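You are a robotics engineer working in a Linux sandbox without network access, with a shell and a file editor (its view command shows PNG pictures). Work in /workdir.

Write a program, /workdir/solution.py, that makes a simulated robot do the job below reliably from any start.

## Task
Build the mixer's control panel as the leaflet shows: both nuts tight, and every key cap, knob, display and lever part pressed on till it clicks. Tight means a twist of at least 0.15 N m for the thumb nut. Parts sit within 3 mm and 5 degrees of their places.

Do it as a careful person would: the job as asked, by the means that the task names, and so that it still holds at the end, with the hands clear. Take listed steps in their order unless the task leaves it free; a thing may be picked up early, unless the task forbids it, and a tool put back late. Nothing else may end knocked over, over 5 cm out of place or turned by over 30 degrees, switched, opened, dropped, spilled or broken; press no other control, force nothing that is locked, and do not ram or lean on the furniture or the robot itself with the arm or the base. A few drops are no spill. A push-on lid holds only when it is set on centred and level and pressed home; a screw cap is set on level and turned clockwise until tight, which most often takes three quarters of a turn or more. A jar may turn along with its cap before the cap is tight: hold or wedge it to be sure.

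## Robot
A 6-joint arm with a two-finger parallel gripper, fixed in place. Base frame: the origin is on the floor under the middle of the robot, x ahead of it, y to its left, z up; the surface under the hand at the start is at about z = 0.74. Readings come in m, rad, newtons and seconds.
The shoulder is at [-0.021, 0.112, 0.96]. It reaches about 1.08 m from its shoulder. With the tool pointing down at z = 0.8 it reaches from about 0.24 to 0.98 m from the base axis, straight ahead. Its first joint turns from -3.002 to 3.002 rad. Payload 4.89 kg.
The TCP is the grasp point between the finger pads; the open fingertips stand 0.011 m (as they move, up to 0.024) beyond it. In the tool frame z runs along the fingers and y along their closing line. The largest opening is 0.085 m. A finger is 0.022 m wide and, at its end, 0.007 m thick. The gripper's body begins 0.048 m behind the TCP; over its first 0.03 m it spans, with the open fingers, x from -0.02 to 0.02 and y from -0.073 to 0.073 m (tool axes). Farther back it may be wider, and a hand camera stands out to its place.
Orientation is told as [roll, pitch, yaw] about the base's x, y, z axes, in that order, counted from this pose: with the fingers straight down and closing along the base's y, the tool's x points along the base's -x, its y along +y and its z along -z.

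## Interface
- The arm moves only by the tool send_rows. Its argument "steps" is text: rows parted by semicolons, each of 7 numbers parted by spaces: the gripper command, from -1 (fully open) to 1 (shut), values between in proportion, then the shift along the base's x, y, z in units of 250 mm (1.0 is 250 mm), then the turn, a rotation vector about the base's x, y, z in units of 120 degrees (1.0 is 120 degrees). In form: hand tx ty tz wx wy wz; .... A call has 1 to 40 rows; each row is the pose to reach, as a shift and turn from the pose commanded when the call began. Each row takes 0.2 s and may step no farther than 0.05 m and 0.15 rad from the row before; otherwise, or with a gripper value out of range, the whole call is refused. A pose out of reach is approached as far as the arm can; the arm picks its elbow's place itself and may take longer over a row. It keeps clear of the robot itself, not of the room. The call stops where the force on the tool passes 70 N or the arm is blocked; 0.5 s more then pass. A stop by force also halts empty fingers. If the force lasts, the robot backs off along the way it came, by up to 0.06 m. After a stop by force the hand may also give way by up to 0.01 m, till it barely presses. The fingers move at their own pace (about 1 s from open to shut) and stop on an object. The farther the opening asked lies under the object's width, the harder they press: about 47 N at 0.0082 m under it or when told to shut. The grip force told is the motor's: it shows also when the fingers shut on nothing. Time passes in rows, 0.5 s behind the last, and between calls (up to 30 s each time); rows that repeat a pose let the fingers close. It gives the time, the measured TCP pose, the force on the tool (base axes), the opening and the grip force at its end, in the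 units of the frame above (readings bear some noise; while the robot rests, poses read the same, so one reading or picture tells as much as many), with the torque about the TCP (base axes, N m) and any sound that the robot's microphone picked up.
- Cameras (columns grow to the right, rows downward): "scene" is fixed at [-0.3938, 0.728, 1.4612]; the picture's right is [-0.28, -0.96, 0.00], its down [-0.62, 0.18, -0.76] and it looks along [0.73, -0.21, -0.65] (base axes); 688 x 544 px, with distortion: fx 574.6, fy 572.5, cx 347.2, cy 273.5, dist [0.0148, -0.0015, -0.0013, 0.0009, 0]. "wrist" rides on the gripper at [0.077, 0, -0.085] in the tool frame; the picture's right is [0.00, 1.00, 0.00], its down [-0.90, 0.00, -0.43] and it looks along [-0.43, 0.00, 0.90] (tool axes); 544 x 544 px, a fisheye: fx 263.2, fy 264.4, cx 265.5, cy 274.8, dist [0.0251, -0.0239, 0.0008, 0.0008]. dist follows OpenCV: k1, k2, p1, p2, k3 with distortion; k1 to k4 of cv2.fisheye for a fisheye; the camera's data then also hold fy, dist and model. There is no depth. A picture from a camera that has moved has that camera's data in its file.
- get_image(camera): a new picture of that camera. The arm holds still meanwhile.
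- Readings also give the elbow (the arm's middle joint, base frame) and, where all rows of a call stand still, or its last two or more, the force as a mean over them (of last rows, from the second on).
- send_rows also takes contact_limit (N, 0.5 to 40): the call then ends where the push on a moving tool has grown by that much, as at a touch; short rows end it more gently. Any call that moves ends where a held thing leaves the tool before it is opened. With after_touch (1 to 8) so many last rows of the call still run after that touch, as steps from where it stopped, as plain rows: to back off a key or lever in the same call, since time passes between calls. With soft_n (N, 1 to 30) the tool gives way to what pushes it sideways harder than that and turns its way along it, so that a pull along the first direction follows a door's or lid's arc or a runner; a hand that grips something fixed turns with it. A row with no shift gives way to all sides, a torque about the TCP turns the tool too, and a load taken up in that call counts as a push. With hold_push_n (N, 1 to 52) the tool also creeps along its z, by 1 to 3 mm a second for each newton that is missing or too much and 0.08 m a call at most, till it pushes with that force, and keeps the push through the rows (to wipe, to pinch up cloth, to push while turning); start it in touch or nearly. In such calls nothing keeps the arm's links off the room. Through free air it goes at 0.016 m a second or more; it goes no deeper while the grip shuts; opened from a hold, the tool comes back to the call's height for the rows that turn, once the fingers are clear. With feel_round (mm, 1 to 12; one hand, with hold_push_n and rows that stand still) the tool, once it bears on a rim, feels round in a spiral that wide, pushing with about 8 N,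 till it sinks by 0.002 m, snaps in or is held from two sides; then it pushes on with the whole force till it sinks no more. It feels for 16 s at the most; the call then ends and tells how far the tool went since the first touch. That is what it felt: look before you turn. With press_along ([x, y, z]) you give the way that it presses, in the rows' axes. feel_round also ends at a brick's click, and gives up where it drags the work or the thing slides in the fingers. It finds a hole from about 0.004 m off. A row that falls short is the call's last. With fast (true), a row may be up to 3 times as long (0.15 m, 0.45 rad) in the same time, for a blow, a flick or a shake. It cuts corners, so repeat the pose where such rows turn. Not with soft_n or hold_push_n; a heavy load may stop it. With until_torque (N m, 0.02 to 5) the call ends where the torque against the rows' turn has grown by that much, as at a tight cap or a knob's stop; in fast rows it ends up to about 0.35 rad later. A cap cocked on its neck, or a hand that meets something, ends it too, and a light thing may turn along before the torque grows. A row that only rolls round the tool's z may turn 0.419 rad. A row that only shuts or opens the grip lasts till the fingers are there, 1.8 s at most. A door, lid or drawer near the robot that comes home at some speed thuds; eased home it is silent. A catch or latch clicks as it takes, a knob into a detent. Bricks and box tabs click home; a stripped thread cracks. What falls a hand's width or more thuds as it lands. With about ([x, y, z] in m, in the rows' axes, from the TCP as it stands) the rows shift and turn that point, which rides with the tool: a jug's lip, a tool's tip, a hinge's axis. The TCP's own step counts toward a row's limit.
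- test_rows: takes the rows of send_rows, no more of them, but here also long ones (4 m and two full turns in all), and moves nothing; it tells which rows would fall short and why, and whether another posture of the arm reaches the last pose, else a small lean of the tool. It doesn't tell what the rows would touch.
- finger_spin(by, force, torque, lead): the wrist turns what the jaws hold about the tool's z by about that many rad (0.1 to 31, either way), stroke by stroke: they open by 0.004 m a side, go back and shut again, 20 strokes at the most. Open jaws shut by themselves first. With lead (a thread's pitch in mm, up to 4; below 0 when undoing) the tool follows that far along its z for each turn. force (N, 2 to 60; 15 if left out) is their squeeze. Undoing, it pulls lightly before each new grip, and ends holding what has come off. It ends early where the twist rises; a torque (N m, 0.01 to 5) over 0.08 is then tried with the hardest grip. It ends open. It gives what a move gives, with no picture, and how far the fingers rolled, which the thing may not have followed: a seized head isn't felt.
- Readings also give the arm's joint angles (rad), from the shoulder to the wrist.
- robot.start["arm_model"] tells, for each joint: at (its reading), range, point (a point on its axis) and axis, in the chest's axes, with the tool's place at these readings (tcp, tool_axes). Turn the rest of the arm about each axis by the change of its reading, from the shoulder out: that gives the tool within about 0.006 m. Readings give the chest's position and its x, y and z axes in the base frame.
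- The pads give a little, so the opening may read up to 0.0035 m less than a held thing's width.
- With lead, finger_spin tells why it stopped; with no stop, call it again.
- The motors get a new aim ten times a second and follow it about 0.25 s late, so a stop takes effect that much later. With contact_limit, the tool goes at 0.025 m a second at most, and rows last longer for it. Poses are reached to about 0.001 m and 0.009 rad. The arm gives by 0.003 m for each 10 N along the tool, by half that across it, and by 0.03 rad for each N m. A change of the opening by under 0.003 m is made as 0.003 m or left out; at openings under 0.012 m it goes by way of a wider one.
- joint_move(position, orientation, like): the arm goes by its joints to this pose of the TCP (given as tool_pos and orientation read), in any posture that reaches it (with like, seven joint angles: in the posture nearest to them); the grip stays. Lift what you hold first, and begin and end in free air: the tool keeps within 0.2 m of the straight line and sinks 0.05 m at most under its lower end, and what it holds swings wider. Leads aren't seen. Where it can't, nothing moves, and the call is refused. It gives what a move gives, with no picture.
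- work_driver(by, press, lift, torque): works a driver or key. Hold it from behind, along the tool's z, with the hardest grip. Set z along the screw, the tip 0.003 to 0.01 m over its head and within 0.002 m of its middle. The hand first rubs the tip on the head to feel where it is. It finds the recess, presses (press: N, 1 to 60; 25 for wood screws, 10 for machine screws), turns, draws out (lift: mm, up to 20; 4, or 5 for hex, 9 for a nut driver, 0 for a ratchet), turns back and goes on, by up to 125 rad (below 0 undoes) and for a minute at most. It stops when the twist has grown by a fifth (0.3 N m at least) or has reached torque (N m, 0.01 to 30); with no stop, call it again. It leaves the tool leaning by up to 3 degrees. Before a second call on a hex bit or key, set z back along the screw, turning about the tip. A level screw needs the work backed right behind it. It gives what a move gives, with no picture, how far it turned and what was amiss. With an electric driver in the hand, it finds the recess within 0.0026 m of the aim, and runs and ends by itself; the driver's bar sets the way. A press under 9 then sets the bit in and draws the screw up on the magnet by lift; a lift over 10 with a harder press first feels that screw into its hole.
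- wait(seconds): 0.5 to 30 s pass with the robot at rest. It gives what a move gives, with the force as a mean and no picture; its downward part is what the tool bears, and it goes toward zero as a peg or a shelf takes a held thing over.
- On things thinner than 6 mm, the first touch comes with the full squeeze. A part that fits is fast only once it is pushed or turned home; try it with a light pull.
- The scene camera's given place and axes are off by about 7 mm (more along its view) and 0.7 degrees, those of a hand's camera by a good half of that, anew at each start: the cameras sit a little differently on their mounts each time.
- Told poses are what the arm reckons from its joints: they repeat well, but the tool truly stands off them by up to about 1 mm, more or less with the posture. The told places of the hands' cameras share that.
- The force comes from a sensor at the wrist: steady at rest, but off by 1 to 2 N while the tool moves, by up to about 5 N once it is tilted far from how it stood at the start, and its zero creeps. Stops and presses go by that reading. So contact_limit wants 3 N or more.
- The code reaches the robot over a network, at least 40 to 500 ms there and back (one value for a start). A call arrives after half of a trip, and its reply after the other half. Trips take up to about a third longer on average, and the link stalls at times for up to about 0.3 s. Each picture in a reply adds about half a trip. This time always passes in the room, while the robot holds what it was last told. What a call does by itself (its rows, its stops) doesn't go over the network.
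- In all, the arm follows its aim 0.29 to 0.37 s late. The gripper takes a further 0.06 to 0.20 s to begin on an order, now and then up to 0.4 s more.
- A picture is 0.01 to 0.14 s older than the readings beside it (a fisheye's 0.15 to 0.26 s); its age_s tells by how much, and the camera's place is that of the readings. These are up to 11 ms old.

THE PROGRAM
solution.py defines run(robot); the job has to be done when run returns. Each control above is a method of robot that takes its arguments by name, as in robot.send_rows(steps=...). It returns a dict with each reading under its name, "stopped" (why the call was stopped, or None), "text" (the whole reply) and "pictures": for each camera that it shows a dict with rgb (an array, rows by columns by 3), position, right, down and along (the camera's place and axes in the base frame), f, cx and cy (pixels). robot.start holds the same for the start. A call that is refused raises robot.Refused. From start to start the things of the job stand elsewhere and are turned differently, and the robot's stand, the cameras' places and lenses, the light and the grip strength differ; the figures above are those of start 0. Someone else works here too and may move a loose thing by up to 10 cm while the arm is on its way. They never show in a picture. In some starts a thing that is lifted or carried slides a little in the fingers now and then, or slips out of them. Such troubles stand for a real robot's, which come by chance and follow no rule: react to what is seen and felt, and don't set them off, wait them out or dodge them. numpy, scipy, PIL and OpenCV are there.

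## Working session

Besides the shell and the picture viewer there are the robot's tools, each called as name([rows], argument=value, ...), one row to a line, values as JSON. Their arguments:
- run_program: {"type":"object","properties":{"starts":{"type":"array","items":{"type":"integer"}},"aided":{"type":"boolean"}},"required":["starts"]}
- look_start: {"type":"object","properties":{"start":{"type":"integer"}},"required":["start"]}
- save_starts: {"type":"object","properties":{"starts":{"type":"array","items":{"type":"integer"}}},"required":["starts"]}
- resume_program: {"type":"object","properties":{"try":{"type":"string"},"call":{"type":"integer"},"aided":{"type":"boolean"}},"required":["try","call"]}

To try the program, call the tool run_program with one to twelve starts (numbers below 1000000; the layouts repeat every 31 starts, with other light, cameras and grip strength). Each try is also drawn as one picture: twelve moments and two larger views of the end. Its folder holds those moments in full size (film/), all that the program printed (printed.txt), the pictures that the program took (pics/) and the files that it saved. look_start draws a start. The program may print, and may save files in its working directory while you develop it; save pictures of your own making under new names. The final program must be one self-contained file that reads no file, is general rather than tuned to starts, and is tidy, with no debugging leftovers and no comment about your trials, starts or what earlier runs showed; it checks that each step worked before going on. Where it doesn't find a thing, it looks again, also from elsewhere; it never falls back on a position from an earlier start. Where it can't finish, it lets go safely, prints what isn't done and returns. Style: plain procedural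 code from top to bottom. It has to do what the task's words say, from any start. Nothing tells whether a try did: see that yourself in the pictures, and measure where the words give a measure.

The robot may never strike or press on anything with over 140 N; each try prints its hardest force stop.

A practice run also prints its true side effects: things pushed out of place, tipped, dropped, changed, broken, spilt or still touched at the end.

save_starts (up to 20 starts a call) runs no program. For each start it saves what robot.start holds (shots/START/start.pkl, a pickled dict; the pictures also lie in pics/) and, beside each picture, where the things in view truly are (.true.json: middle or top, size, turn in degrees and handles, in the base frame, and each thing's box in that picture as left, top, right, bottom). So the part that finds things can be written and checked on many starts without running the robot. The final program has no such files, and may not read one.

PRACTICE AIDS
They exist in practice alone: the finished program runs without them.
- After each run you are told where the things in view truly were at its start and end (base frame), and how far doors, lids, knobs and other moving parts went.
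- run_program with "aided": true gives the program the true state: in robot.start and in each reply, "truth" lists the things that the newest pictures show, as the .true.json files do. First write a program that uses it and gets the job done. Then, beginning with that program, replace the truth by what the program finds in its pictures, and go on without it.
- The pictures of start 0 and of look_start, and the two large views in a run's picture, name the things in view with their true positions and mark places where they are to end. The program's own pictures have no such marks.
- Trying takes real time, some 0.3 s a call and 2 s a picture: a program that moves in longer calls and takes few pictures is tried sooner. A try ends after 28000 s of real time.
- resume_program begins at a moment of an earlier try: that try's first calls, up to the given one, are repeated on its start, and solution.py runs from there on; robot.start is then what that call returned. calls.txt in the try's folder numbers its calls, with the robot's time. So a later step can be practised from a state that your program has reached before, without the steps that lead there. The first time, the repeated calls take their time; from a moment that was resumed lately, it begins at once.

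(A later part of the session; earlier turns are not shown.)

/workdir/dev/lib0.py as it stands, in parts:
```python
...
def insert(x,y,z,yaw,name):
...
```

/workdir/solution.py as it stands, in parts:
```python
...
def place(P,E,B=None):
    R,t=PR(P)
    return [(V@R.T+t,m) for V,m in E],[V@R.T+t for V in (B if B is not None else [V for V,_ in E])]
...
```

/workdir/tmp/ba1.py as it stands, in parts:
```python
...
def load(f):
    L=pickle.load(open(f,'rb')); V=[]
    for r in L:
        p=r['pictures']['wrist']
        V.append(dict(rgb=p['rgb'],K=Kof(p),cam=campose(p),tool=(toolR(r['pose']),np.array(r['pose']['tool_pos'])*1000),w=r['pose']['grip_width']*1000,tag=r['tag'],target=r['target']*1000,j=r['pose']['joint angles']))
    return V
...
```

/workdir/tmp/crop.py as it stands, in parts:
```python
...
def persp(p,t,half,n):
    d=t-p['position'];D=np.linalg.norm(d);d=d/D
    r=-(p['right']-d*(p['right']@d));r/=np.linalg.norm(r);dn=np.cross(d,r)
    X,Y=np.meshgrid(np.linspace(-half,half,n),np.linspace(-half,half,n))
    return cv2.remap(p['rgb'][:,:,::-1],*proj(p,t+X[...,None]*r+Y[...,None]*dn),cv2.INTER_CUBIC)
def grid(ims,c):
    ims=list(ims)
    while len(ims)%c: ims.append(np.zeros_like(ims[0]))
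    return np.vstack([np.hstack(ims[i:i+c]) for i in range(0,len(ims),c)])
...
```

View /workdir/tmp/leaf.png

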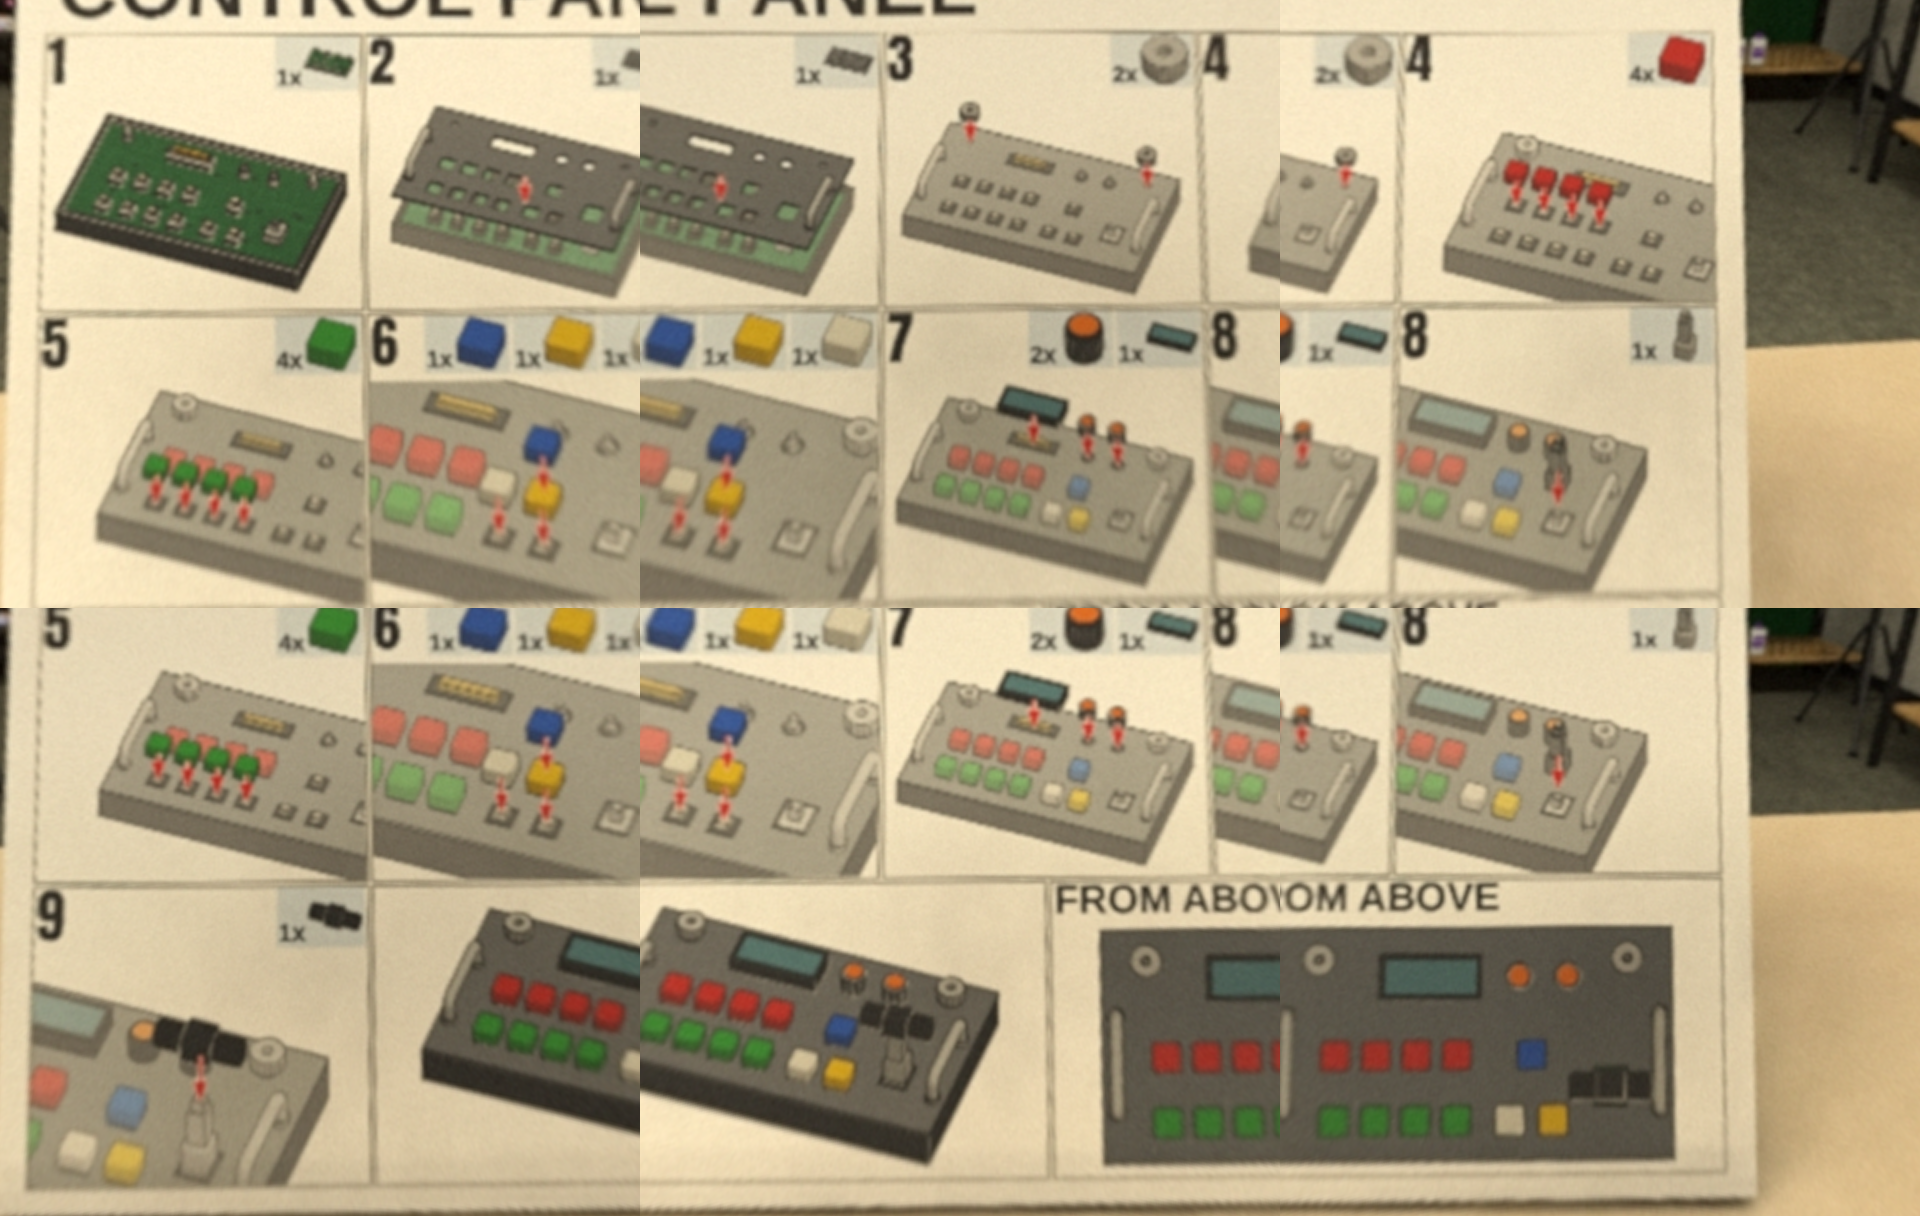

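```bash
cd /workdir; cat > tmp/c3.py <<'E'
import sys; sys.path.insert(0,'tmp')
from crop import *
L=pickle.load(open('runs/012_start0/log.pkl','rb'))
print([r['tag'] for r in L])
L5=pickle.load(open('runs/005_start0/log.pkl','rb'))
print([r['tag'] for r in L5])
ims=[persp(r['pictures']['wrist'],r['target'],.036,400) for r in L if r['tag'] in('stem','peg')]
ims+=[persp(r['pictures']['wrist'],r['target'],.04,400) for r in L5 if r['tag'] in('stem','grip')]
cv2.imwrite('tmp/a.png',grid(ims,4))
E
python3 tmp/c3.py; cat runs/012_start0/calls.txt | cut -c1-150 | sed -n 100,175p; grep -n "heard\|snap" runs/012_start0/printed.txt | cut -c1-300
```

```text
['held0', 'held1', 'aboveknob', 'afterknob', 'held0', 'held1', 'abovedisp', 'afterdisp', 'stem', 'stem', 'peg', 'peg', 'peg']
['ch', 'ch', 'ch', 'ch', 'chc', 'chc', 'chc', 'chc', 'chc', 'chc', 'cho', 'cho', 'cho', 'cho', 'cho', 'pl', 'pl', 'pl', 'knob', 'knob', 'cap', 'cap', 'nut', 'nut', 'stem', 'stem', 'stem', 'stem', 'grip', 'grip', 'grip', 'grip', 'disp', 'disp', 'disp', 'disp']
100 352.7 s send_rows
101 353.9 s send_rows
102 355.2 s send_rows
103 357.0 s send_rows
104 357.2 s get_image
105 358.7 s send_rows
106 358.9 s get_image
107 360.1 s send_rows
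108 363.4 s send_rows
109 364.8 s send_rows
110 366.0 s send_rows
111 368.1 s send_rows
112 368.3 s get_image
113 373.1 s send_rows
114 390.8 s send_rows
115 393.2 s send_rows
116 395.6 s send_rows
117 398.1 s send_rows
118 400.5 s send_rows
119 401.8 s send_rows
120 402.0 s get_image
121 403.1 s send_rows
122 406.8 s send_rows
123 409.3 s send_rows
124 409.5 s get_image
125 410.9 s send_rows
126 413.6 s send_rows
127 415.2 s send_rows
128 415.4 s get_image
129 416.8 s send_rows
130 419.0 s send_rows
131 420.4 s send_rows
132 420.6 s get_image
133 421.8 s send_rows
134 423.4 s send_rows
135 424.9 s send_rows
136 425.1 s get_image
137 426.3 s send_rows
138 429.6 s send_rows
139 431.0 s send_rows
140 431.2 s get_image
141 432.6 s send_rows
10:servo move [0.416  0.5842 0.82  ] | 322.3 [0.4164, 0.5846, 0.8056] [0.001, 0.005, 0.869] F [-0.5, -2.0, 13.6] M [-0.14, 0.15, 0.03] w 0.0188 46.8 {'heard': 'snap'}
41:servo move [0.3685 0.6241 0.816 ] | 364.8 [0.3695, 0.6245, 0.8019] [0.002, 0.007, -0.695] F [2.2, 3.6, 13.3] M [-0.14, 0.21, -0.03] w 0.0319 46.8 {'heard': 'snap'}
43:servo move [0.3684 0.6253 0.8438] | 368.1 [0.367, 0.6241, 0.8232] [-0.002, -0.005, -0.703] F [0.4, 0.1, -0.5] M [-0.02, 0.06, -0.01] w 0.0319 47.7 {'heard': 'pop'}
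55:still | 398.1 [0.3689, 0.6224, 0.8019] [-0.019, 0.002, -0.702] F [-2.2, -7.2, 34.6] M [-0.18, 0.12, -0.02] w 0.0319 46.7 {'mean force': '[-2.22, -6.31, 33.16]', 'heard': 'snap'}
57:    [-28.62  44.92  61.9 ] [-2.2, -7.2, 34.6] [-2.22, -6.31, 33.16] snap [] None
```

View /workdir/tmp/a.png

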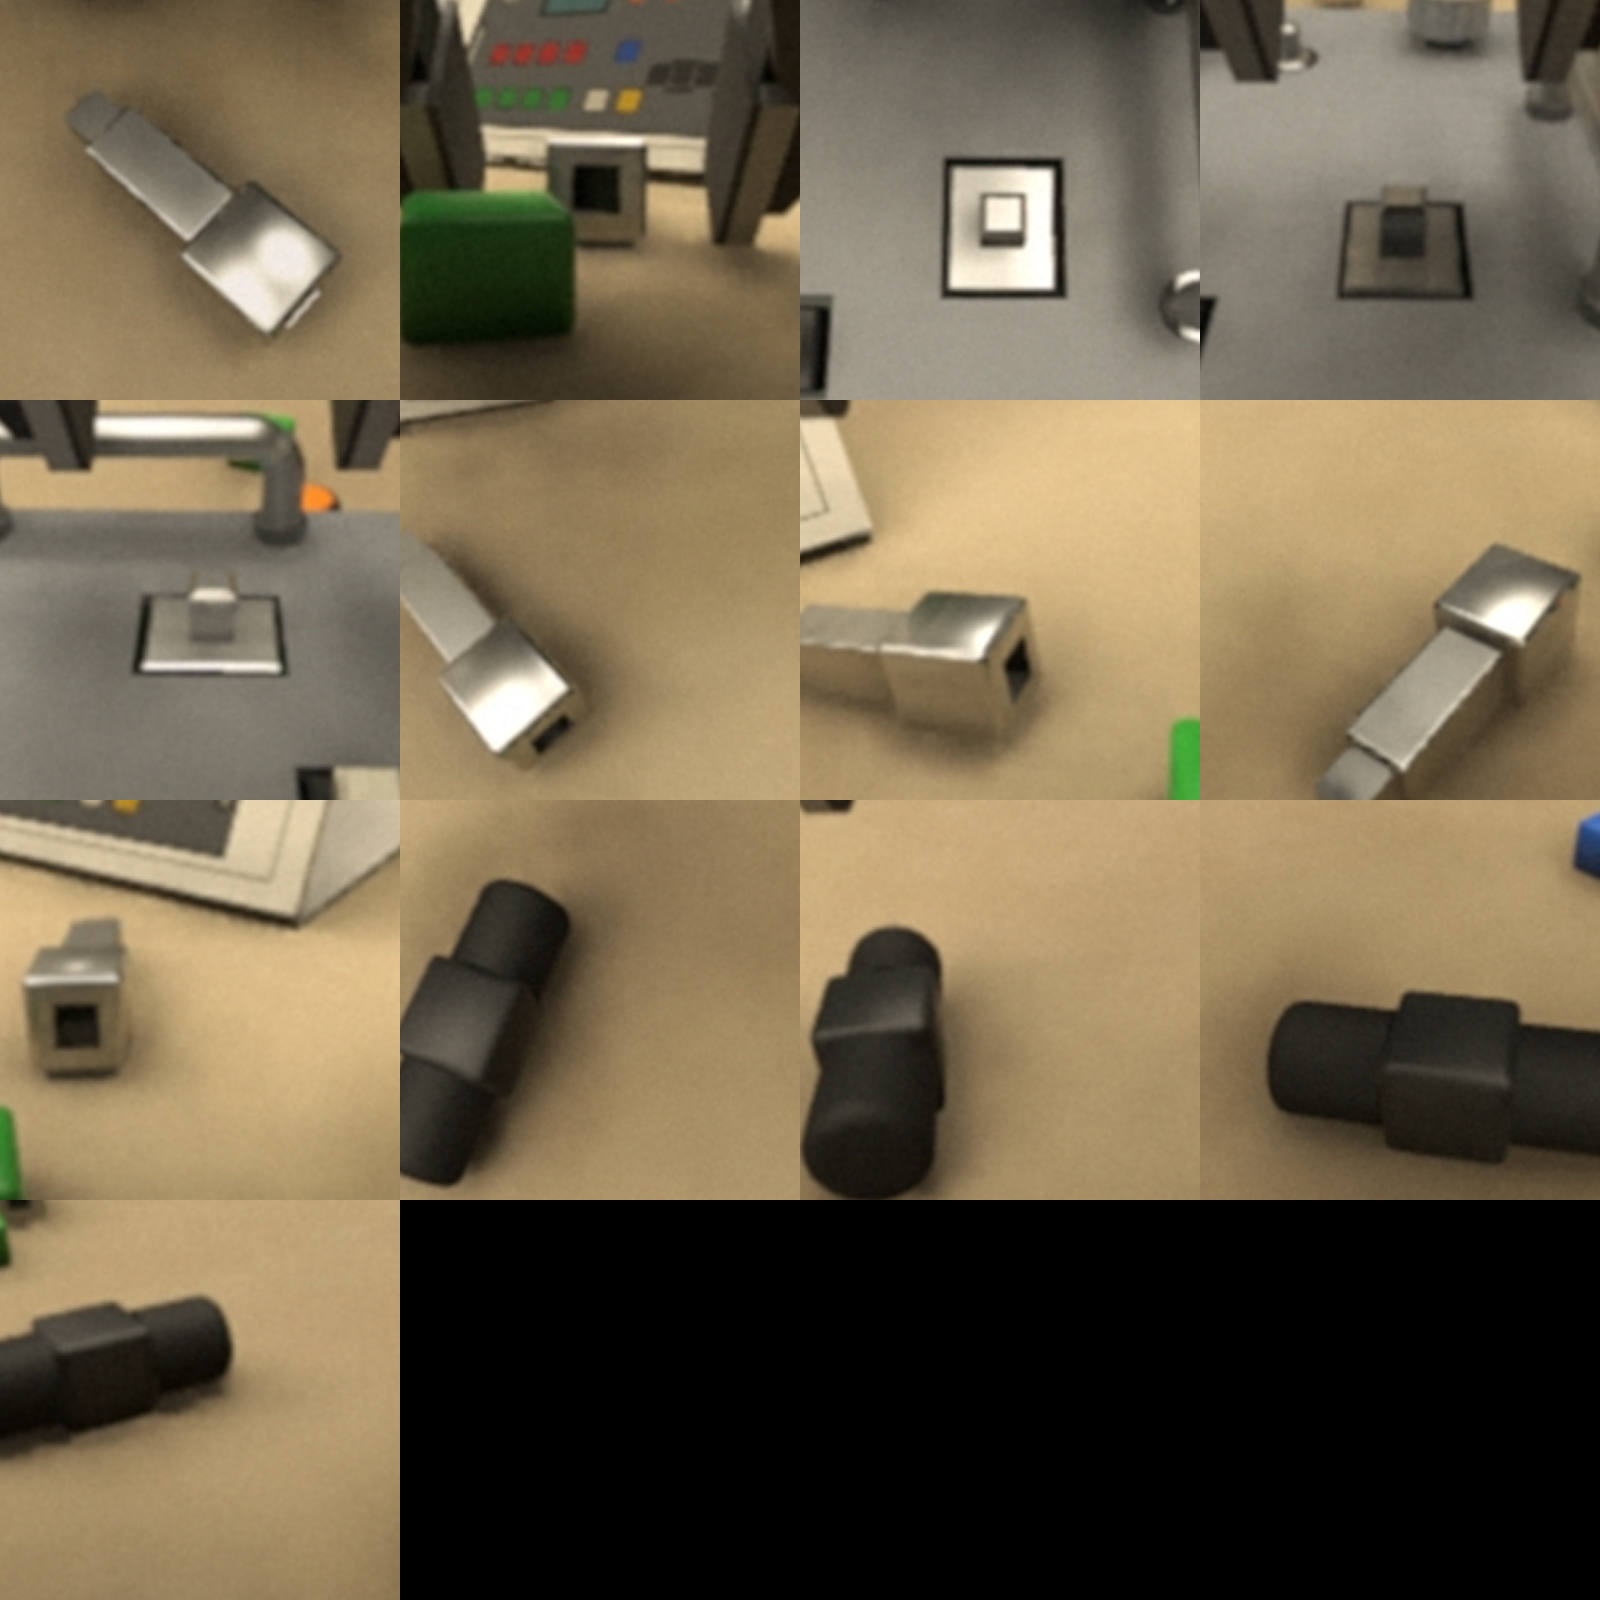

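```bash
cd /workdir; cat > tmp/tab3.py <<'E'
import pickle,cv2,numpy as np,json
def Rz(a): return np.array([[np.cos(a),-np.sin(a)],[np.sin(a),np.cos(a)]])
T=[(x,y) for y in(-8,-52) for x in(-95,-11)]+[(56,-52),(96,-31),(108,58),(-108,58),(66,46),(-30,46)]
for s in range(31):
    d=pickle.load(open(f'shots/{s}/start.pkl','rb'))
    th={}
    for c in ('scene','wrist'):
        for t in json.load(open(f'shots/{s}/pics/000_{c}.true.json'))['things']:
            th[(t['name'],tuple(t['centre']))]=t
    a=(np.array(d['arm_model']['point'][0])+d['chest position'])*1000
    ch=[t for t in th.values() if 'chassis' in t['name']]; pl=[t for t in th.values() if 'plate' in t['name']]
    o=f'{s} sh{a.round()} '
    if ch:
        c=np.array(ch[0]['centre'][:2])*1000; R=Rz(np.radians(ch[0]['yaw']))
        o+=f"ch {c} {ch[0]['yaw']} rmax {max(np.linalg.norm(c+R@t-a[:2]) for t in T):.0f} hand {[int(np.linalg.norm(c+R@t-a[:2])) for t in ((130,20),(130,-50),(-130,20),(-130,-50))]}"
    if pl:
        c=np.array(pl[0]['centre'][:2])*1000; R=Rz(np.radians(pl[0]['yaw']))
        o+=f" pl {c} {pl[0]['yaw']} {[int(np.linalg.norm(c+R@t-a[:2])) for t in ((130,20),(130,-50),(-130,20),(-130,-50))]}"
    rs=sorted(int(np.linalg.norm(np.array(t['centre'][:2])*1000-a[:2])) for t in th.values() if t['size'][0]<.1)
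    print(o,'far',rs[-2:],len(rs))
print(d['arm_model'])
E
python3 tmp/tab3.py
```

```text
0 sh[ 60.  -0. 960.] ch [362. 570.] -40.0 rmax 730 hand [650, 580, 702, 638] pl [269. 949.] -117.0 [841, 862, 1093, 1110] far [791, 802] 14
1 sh[ 60.   0. 960.] ch [414. 626.] -45.0 rmax 809 hand [715, 645, 782, 719] pl [177. 926.] -37.0 [894, 829, 1020, 964] far [857, 918] 14
2 sh[ 60.  -0. 960.] ch [567. 543.] -45.0 rmax 812 hand [769, 700, 778, 709] pl [392. 918.] -41.0 [956, 888, 1047, 986] far [887, 889] 14
3 sh[ 60.  -0. 960.] ch [479. 522.] 36.0 rmax 789 hand [800, 786, 551, 531] pl [347. 955.] -152.0 [895, 950, 1079, 1125] far [914, 954] 14
4 sh[ 60.   0. 960.] ch [389. 573.] -45.0 rmax 750 hand [659, 589, 724, 661] pl [218. 871.] -40.0 [847, 782, 972, 916] far [795, 833] 14
5 sh[ 60.   0. 960.] ch [330. 562.] 50.0 rmax 743 hand [754, 741, 505, 485] pl [179. 872.] -62.0 [791, 746, 999, 963] far [787, 888] 14
6 sh[ 60.   0. 960.] ch [530. 502.] -45.0 rmax 757 hand [715, 646, 723, 655] pl [322. 864.] -44.0 [870, 804, 985, 928] far [859, 907] 14
7 sh[ 60.   0. 960.] ch [480. 611.] 44.0 rmax 859 hand [872, 862, 619, 604] pl [356. 897.] 64.0 [1075, 1068, 819, 809] far [849, 935] 14
8 sh[ 60.  -0. 960.] ch [512. 500.] -42.0 rmax 740 hand [706, 637, 705, 637] pl [356. 798.] -132.0 [723, 754, 967, 990] far [882, 906] 14
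9 sh[ 60.   0. 960.] ch [596. 572.] -44.0 rmax 850 hand [812, 743, 816, 747] pl [393. 855.] -66.0 [846, 792, 1026, 981] far [907, 945] 14
10 sh[ 60.   0. 960.] ch [479. 582.] -54.0 rmax 810 hand [707, 638, 785, 723] pl [347. 928.] 38.0 [1091, 1055, 880, 836] far [812, 917] 14
11 sh[ 60.   0. 960.] ch [555. 547.] -53.0 rmax 821 hand [744, 674, 791, 726] pl [340. 915.] 144.0 [988, 1051, 903, 971] far [916, 1049] 14
12 sh[ 60.  -0. 960.] ch [553. 541.] -133.0 rmax 841 hand [602, 604, 862, 864] pl [248. 868.] -47.0 [838, 776, 983, 931] far [932, 973] 14
13 sh[ 60.   0. 960.] ch [484. 618.] -48.0 rmax 836 hand [750, 680, 808, 744] pl [256. 954.] -119.0 [844, 869, 1093, 1112] far [880, 900] 14
14 sh[ 60.   0. 960.] ch [495. 598.] -44.0 rmax 818 hand [752, 682, 787, 720] pl [268. 883.] 120.0 [993, 1037, 802, 855] far [925, 943] 14
15 sh[ 60.   0. 960.] ch [437. 612.] -45.0 rmax 805 hand [720, 650, 777, 713] pl [204. 975.] -47.0 [927, 868, 1085, 1036] far [871, 877] 14
16 sh[ 60.  -0. 960.] ch [393. 574.] -50.0 rmax 759 hand [651, 582, 735, 675] pl [228. 854.] -45.0 [823, 760, 964, 911] far [863, 869] 14
17 sh[ 60.   0. 960.] ch [541. 610.] 121.0 rmax 846 hand [814, 875, 721, 789] pl [339. 864.] -44.0 [877, 811, 988, 930] far [869, 932] 14
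18 sh[ 60.   0. 960.] ch [495. 608.] -45.0 rmax 828 hand [757, 687, 798, 732] pl [299. 951.] -36.0 [959, 891, 1053, 992] far [917, 967] 14
19 sh[ 60.  -0. 960.] ch [501. 431.] -52.0 rmax 694 hand [635, 566, 663, 596] pl [322. 743.] -46.0 [758, 691, 870, 813] far [824, 984] 14
20 sh[ 60.   0. 960.] ch [466. 575.] -43.0 rmax 782 hand [718, 648, 751, 685] pl [229. 790.] -52.0 [748, 689, 910, 863] far [936, 964] 14
21 sh[ 60.   0. 960.] ch [522. 595.] 121.0 rmax 823 hand [792, 853, 697, 765] pl [242. 877.] 69.0 [1027, 1018, 771, 759] far [813, 888] 14
22 sh[ 60.  -0. 960.] ch [501. 588.] -138.0 rmax 839 hand [603, 621, 860, 872] pl [181. 934.] 60.0 [1070, 1047, 832, 802] far [896, 926] 14
23 sh[ 60.   0. 960.] ch [534. 545.] -37.0 rmax 795 hand [762, 694, 744, 675] pl [251. 859.] -61.0 [802, 751, 993, 952] far [858, 970] 14
24 sh[ 60.   0. 960.] ch [531. 529.] -42.0 rmax 774 hand [739, 670, 740, 671] pl [279. 841.] -58.0 [801, 745, 976, 931] far [833, 880] 14
25 sh[ 60.  -0. 960.] ch [548. 514.] 129.0 rmax 769 hand [718, 785, 683, 753] pl [343. 802.] -42.0 [829, 761, 925, 865] far [932, 1023] 14
26 sh[ 60.   0. 960.] ch [619. 561.] -151.0 rmax 898 hand [661, 686, 912, 930] pl [418. 858.] -43.0 [912, 844, 1000, 938] far [982, 1035] 14
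27 sh[ 60.  -0. 960.] ch [585. 623.] -42.0 rmax 883 hand [840, 771, 848, 780] pl [370. 853.] -45.0 [879, 813, 986, 927] far [986, 1049] 14
28 sh[ 60.   0. 960.] ch [636. 396.] -45.0 rmax 782 hand [752, 687, 707, 637] pl [436. 710.] -129.0 [671, 689, 928, 940] far [897, 1003] 14
29 sh[ 60.   0. 960.] ch [454. 567.] 58.0 rmax 798 hand [819, 823, 559, 565] pl [277. 773.] -45.0 [766, 701, 890, 834] far [784, 842] 14
30 sh[ 60.   0. 960.] ch [566. 537.] -45.0 rmax 806 hand [764, 695, 772, 703] pl [374. 793.] -48.0 [822, 756, 934, 876] far [891, 906] 14
{'at': [0.95487, 0.03857, 0.0, 1.72334, 1.76034, 1.5708, 0.95487], 'range': [[-2.96706, 2.96706], [-1.65806, 1.95477], [0.0, 0.0], [0.03491, 2.86234], [-1.15192, 4.76475], [-2.96706, 2.96706], [-3.05433, 3.05433]], 'point': [[0.06, 0.0, 0.0], [-0.0526, 0.0797, 0.0], [-0.0526, 0.0797, 0.0], [0.0638, 0.0174, 0.4247], [0.2861, 0.3316, 0.3502], [0.1825, 0.4049, 0.3502], [0.2401, 0.4864, 0.2501]], 'axis': [[0.0, 0.0, 1.0], [-0.8162, 0.5777, 0.0], [0.0, 0.0, 0.0], [-0.8162, 0.5777, 0.0], [0.8162, -0.5777, 0.0], [-0.5777, -0.8162, 0.0016], [-0.0009, -0.0013, -1.0]], 'slides': [False, False, False, False, False, False, False], 'tcp': [0.24, 0.4863, 0.108], 'tool_axes': [[-1.0, 0.0, 0.0009], [0.0, 1.0, -0.0013], [-0.0009, -0.0013, -1.0]]}
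```

View /workdir/runs/012_start0/film.png

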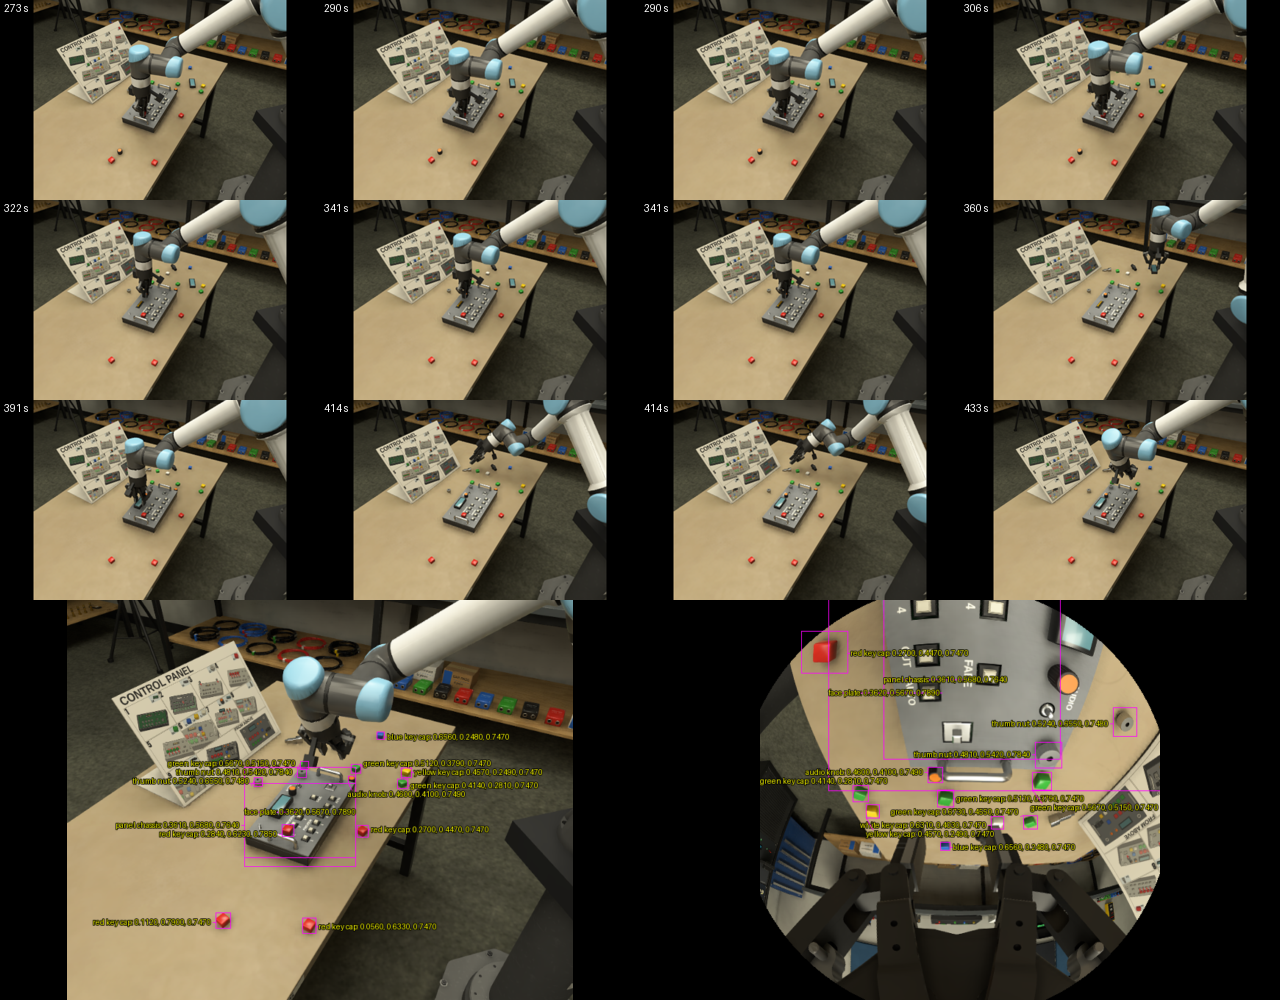

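```bash
cd /workdir; cat > tmp/dist.py <<'E'
import pickle,cv2,numpy as np,json
im=np.full((1000,1200,3),255,'u1')
f=lambda x,y:(int(x*1000+200),int(1100-y*1000-0))
P=[];tools=[]
for s in range(31):
    d=pickle.load(open(f'shots/{s}/start.pkl','rb')); tools.append(d['tool_pos'])
    th={}
    for c in ('scene','wrist'):
        for t in json.load(open(f'shots/{s}/pics/000_{c}.true.json'))['things']:
            th[(t['name'],tuple(t['centre']))]=t
    Q=np.array([t['centre'][:2] for t in th.values() if t['size'][0]<.1]); P+=list(Q)
    D=np.linalg.norm(Q[:,None]-Q,axis=2)+np.eye(len(Q))
    ch=[t for t in th.values() if t['size'][0]>.1]
    o=[]
    for c in ch:
        a=np.radians(c['yaw']);R=np.array([[np.cos(a),-np.sin(a)],[np.sin(a),np.cos(a)]])
        L=np.abs((Q-c['centre'][:2])@R)-[.14,.08]; o.append(int(np.linalg.norm(np.maximum(L,0),axis=1).min()*1000))
    print(s,int(D.min()*1000),o,end=' | ')
P=np.array(P)*1000; 
u=(P[:,0]-P[:,1])/2**.5; v=(P[:,0]+P[:,1])/2**.5
b=np.degrees(np.arctan2(P[:,1],P[:,0]-60)); r=np.hypot(P[:,0]-60,P[:,1])
print(); print('u',u.min(),u.max(),'v',v.min(),v.max(),'b',np.percentile(b,[0,1,50,99,100]),'r',np.percentile(r,[0,1,50,90,95,99,100]))
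print(np.array(tools).min(0),np.array(tools).max(0))
# ortho of scene pictures
def proj(p,X):
    d=X-p['position']; z=d@p['along']; x=d@p['right']/z;y=d@p['down']/z;k=p['dist'];r2=x*x+y*y;g=1+k[0]*r2+k[1]*r2*r2
    return (p['cx']+p['f']*x*g).astype('f4'),(p['cy']+p['fy']*y*g).astype('f4')
ims=[]
for s in (11,26,27,25,28,19,12,23,18):
    d=pickle.load(open(f'shots/{s}/start.pkl','rb')); p=d['pictures']['scene']
    im=p['rgb'][:,:,::-1].copy()
    for t in json.load(open(f'shots/{s}/pics/000_scene.true.json'))['things']:
        if t['size'][0]<.1 and np.hypot(t['centre'][0]-.06,t['centre'][1])>.92:
            x,y=proj(p,np.array(t['centre'])); cv2.circle(im,(int(x),int(y)),14,(255,0,255),1)
    cv2.putText(im,str(s),(10,30),0,1,(255,255,255),2); ims.append(cv2.resize(im,(640,506)))
cv2.imwrite('tmp/a.png',np.vstack([np.hstack(ims[i:i+3]) for i in (0,3,6)]))
E
python3 tmp/dist.py
```

```text
0 53 [37, 72] | 1 51 [40, 67] | 2 72 [37, 125] | 3 61 [32, 62] | 4 64 [35, 66] | 5 61 [45, 39] | 6 44 [34, 82] | 7 51 [37, 47] | 8 49 [44, 92] | 9 44 [39, 62] | 10 46 [54, 77] | 11 54 [41, 62] | 12 58 [72, 49] | 13 46 [38, 50] | 14 44 [31, 56] | 15 53 [38, 63] | 16 60 [46, 41] | 17 49 [29, 44] | 18 39 [37, 62] | 19 52 [35, 44] | 20 42 [72, 64] | 21 43 [50, 49] | 22 43 [34, 83] | 23 41 [54, 97] | 24 41 [38, 66] | 25 53 [48, 46] | 26 54 [51, 80] | 27 50 [38, 51] | 28 63 [45, 35] | 29 53 [62, 67] | 30 43 [39, 39] | 
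u -548.0077554195743 603.8691911333116 v 487.1965722375312 1066.3170260293136 b [ 6.10748606 10.96441676 42.91059703 89.50785818 93.92960049] r [ 451.97013176  480.24282843  724.10701571  899.62775383  928.44881786
  997.75861029 1050.05952212]
[-0.0114  0.0144  0.9876] [0.6351 0.579  1.0919]
```

View /workdir/tmp/a.png

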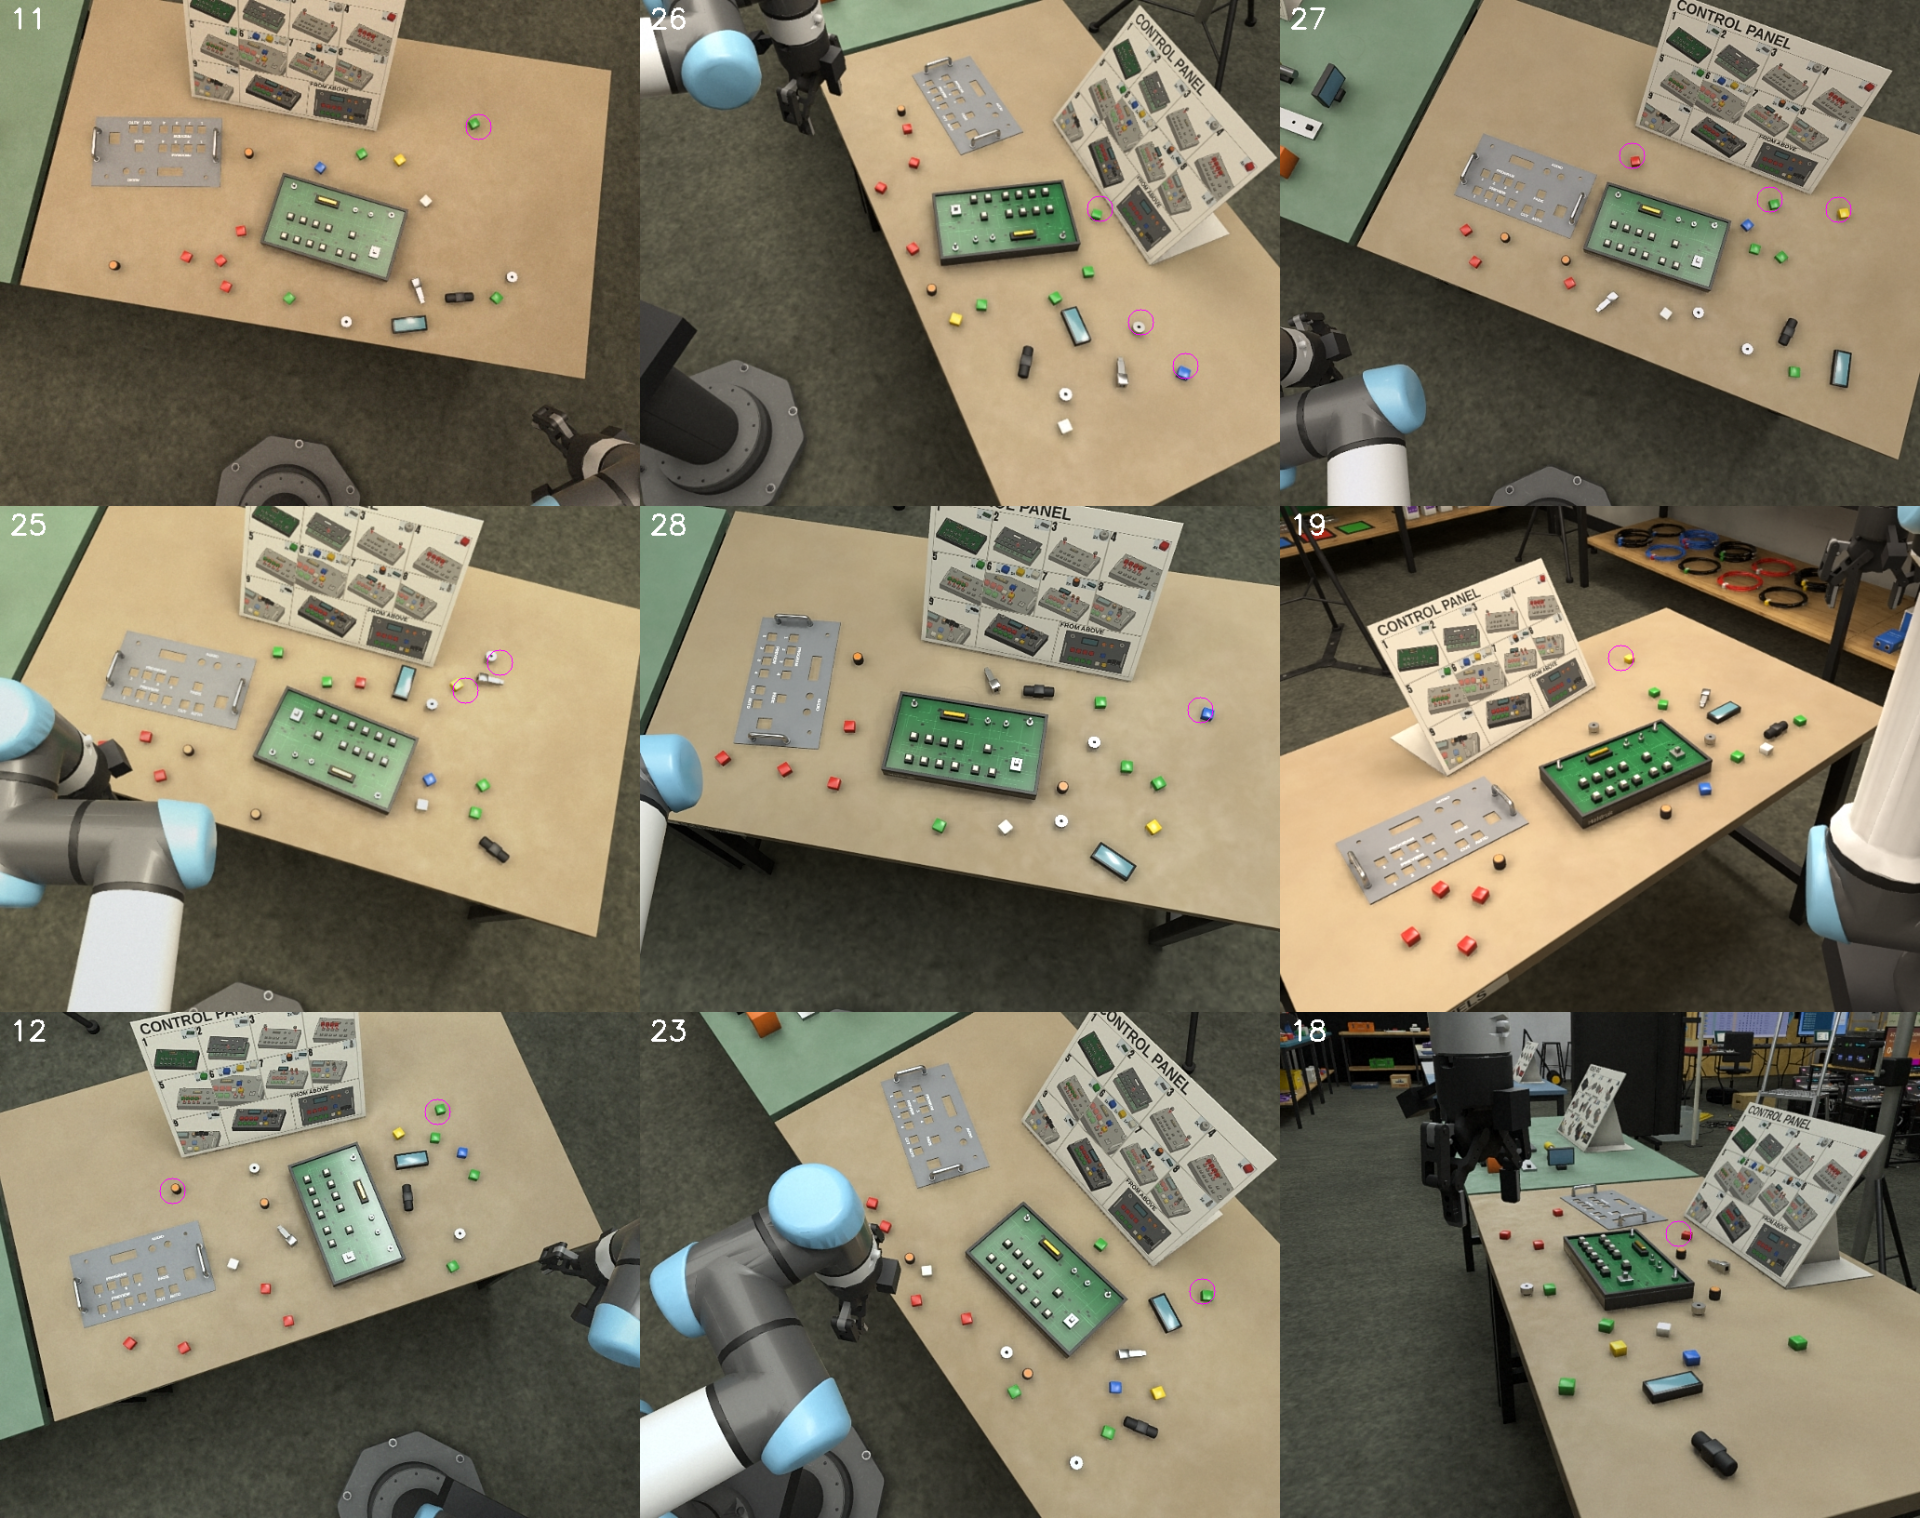

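```bash
cd /workdir; df -h . | tail -1; mkdir -p src; cat > src/a_core.py <<'E'
"""Builds the mixer's control panel in the leaflet's order.

Lengths are in mm and angles in degrees. A pose of the hand is (x, y, z, yaw, lean, side): lean tips
the fingers forward about their closing line, side tips them along it. A place of a thing is
(x, y, z, yaw, pitch, roll) in the same form, taken at the middle of its foot.
"""
from itertools import product
from types import SimpleNamespace

import cv2
import numpy as np
from scipy.optimize import least_squares
from scipy.spatial import ConvexHull
from scipy.spatial.transform import Rotation

job = SimpleNamespace()  # what is known about the robot and the bench while the program runs


# ------------------------------------------------------------------ geometry

DOWN = np.diag([-1.0, 1.0, -1.0])


def turn(vector):
    return Rotation.from_rotvec(np.radians(vector)).as_matrix()


def wrap(angle, period=360.0):
    return (angle + period / 2) % period - period / 2


def frame(place):
    return turn([0, 0, place[3]]) @ turn([place[5], -place[4], 0])


def place_of(point, axes):
    _, _, z, w = Rotation.from_matrix(axes).as_quat()
    yaw = wrap(2 * np.degrees(np.arctan2(z, w)))
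    tip = Rotation.from_matrix(turn([0, 0, -yaw]) @ axes).as_rotvec(degrees=True)
    return np.array([*point, yaw, -tip[1], tip[0]])


def to_base(place, points):
    return np.asarray(points, float) @ frame(place).T + place[:3]


def to_local(place, points):
    return (np.asarray(points, float) - place[:3]) @ frame(place)


def compose(outer, inner):
    return place_of(to_base(outer, inner[:3]), frame(outer) @ frame(inner))


def inverse(place):
    return place_of(to_local(place, np.zeros(3)), frame(place).T)


def raised(pose, height):
    return pose + np.array([0, 0, height, 0, 0, 0])


def prism(x, y, low, high, length, width=None, taper=0.0):
    """Corners of an upright box, or of a cylinder where no width is given: foot first, then top."""
    if width is None:
        angles = np.arange(24) * np.pi / 12
        ring, size = np.c_[np.cos(angles), np.sin(angles)] / 2, np.array([length, length])
    else:
        ring, size = np.array([[1, 1], [-1, 1], [-1, -1], [1, -1]]) / 2, np.array([length, width])
    level = np.ones(len(ring))
    return np.r_[np.c_[ring * size + [x, y], low * level], np.c_[ring * (size - taper) + [x, y], high * level]]


def faces(corners):
    """The planes that bound a convex solid, as rows (normal, offset)."""
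    return np.unique(ConvexHull(corners).equations.round(6), axis=0)


# ------------------------------------------------------------------ readings and plain moves


def note(reply):
    job.reply = reply
    axes = Rotation.from_euler("xyz", reply["orientation"]).as_matrix()
    job.pose = place_of(1000 * np.array(reply["tool_pos"]), axes)
    job.width = 1000 * reply["grip_width"]
    job.sounds += " " + str(reply.get("heard") or "")
    return reply


def bearing(point):
    return np.degrees(np.arctan2(point[1] - job.shoulder[1], point[0] - job.shoulder[0]))


def unwound(pose):
    """The same pose with its yaw counted the way the wrist can turn."""
    pose = np.array(pose, float)
    ahead = bearing(pose) - 10
    pose[3] = ahead + wrap(pose[3] - ahead)
    return pose


def between(waypoints, step=45.0, swing=8.0):
    poses = []
    for a, b in zip(waypoints, waypoints[1:]):
        a, b = unwound(a), unwound(b)
        count = max(np.linalg.norm(b[:3] - a[:3]) / step, np.linalg.norm(b[3:] - a[3:]) / swing, 1)
        poses += list(np.linspace(a, b, int(np.ceil(count)) + 1)[1:])
    return poses


def send(poses, **options):
    grip = np.clip(1 - 2 * job.opening / 85, -1, 1)
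    rows = []
    for pose in poses:
        swing = Rotation.from_matrix(frame(pose) @ frame(job.pose).T).as_rotvec(degrees=True)
        rows.append(" ".join("%.6f" % v for v in (grip, *(pose[:3] - job.pose[:3]) / 250, *swing / 120)))
    return note(job.robot.send_rows(steps="; ".join(rows), **options))


def move(*waypoints, step=45.0, rest=1, **options):
    """Goes through the waypoints; tells whether it got there without a stop."""
    poses = between([job.pose, *waypoints], step)
    poses += poses[-1:] * rest
    while poses:
        near = np.linalg.norm(np.array(poses)[:, 3:] - poses[0][3:], axis=1) < 150
        count = min(40, len(poses) if near.all() else np.argmin(near))
        if send(poses[:count], **options)["stopped"]:
            return False
        poses = poses[count:]
    return np.linalg.norm(job.pose[:3] - waypoints[-1][:3]) < 15


def settle(pose, within=0.3):
    """Trims the hand onto a pose in free air."""
    for _ in range(4):
        if np.abs(job.pose[:2] - pose[:2]).max() < within and np.abs(wrap(job.pose[3:] - pose[3:])).max() < within:
            break
        move(pose)


def set_opening(opening):
    job.opening = opening
    send([job.pose] * 3)
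E
cat > dev/rec.py <<'E'


# ---- development only: records every call
import pickle as _pk, time as _tm
_run = run
class _Rec:
    def __init__(s, robot):
        s.r = robot; s.start = robot.start; s.Refused = robot.Refused; s.log = [('start', {}, s.strip(robot.start))]
    def strip(s, r):
        r = dict(r)
        if r.get('pictures'):
            r['pictures'] = {k: {**v, 'rgb': cv2.imencode('.png', v['rgb'])[1]} for k, v in r['pictures'].items()}
        return r
    def __getattr__(s, name):
        def f(**kw):
            r = getattr(s.r, name)(**kw); s.log.append((name, kw, s.strip(r))); return r
        return f
_LINES = []
def dbg(*a):
    _LINES.append('[%d] ' % (len(job.robot.log) - 1) + ' '.join(str(np.round(x, 2).tolist()) if isinstance(x, (np.ndarray, float, np.floating)) else str(x) for x in a))
def run(robot):
    rec = _Rec(robot); t = _tm.time()
    try:
        _run(rec)
    finally:
        _pk.dump(rec.log, open('log.pkl', 'wb')); open('dbg.txt', 'w').write('\n'.join(_LINES) + '\n')
        print('calls', len(rec.log), 'real s', int(_tm.time() - t))
E
cat > dev/s1.py <<'E'
def run(robot):
    job.robot=robot; job.sounds=''; job.opening=0; note(robot.start)
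    job.shoulder=1000*(np.array(robot.start['arm_model']['point'][0])+robot.start['chest position'])
    up=job.pose.copy(); up[2]=1070; move(up)
    for r,lean,bs in ((620,0,(15,45,75)),(860,15,(80,57,34,11))):
        for b in bs:
            p=np.array([60+r*np.cos(np.radians(b)),r*np.sin(np.radians(b)),1070,b,lean,0])
            move(p,rest=2); robot.get_image(camera='wrist')
    job.opening=85; set_opening(85); move(job.pose,rest=2); robot.get_image(camera='wrist')
E
cat src/a_core.py dev/s1.py dev/rec.py > solution.py
```

```text
/dev/vda        252G  1.7G   80G   2% /
```

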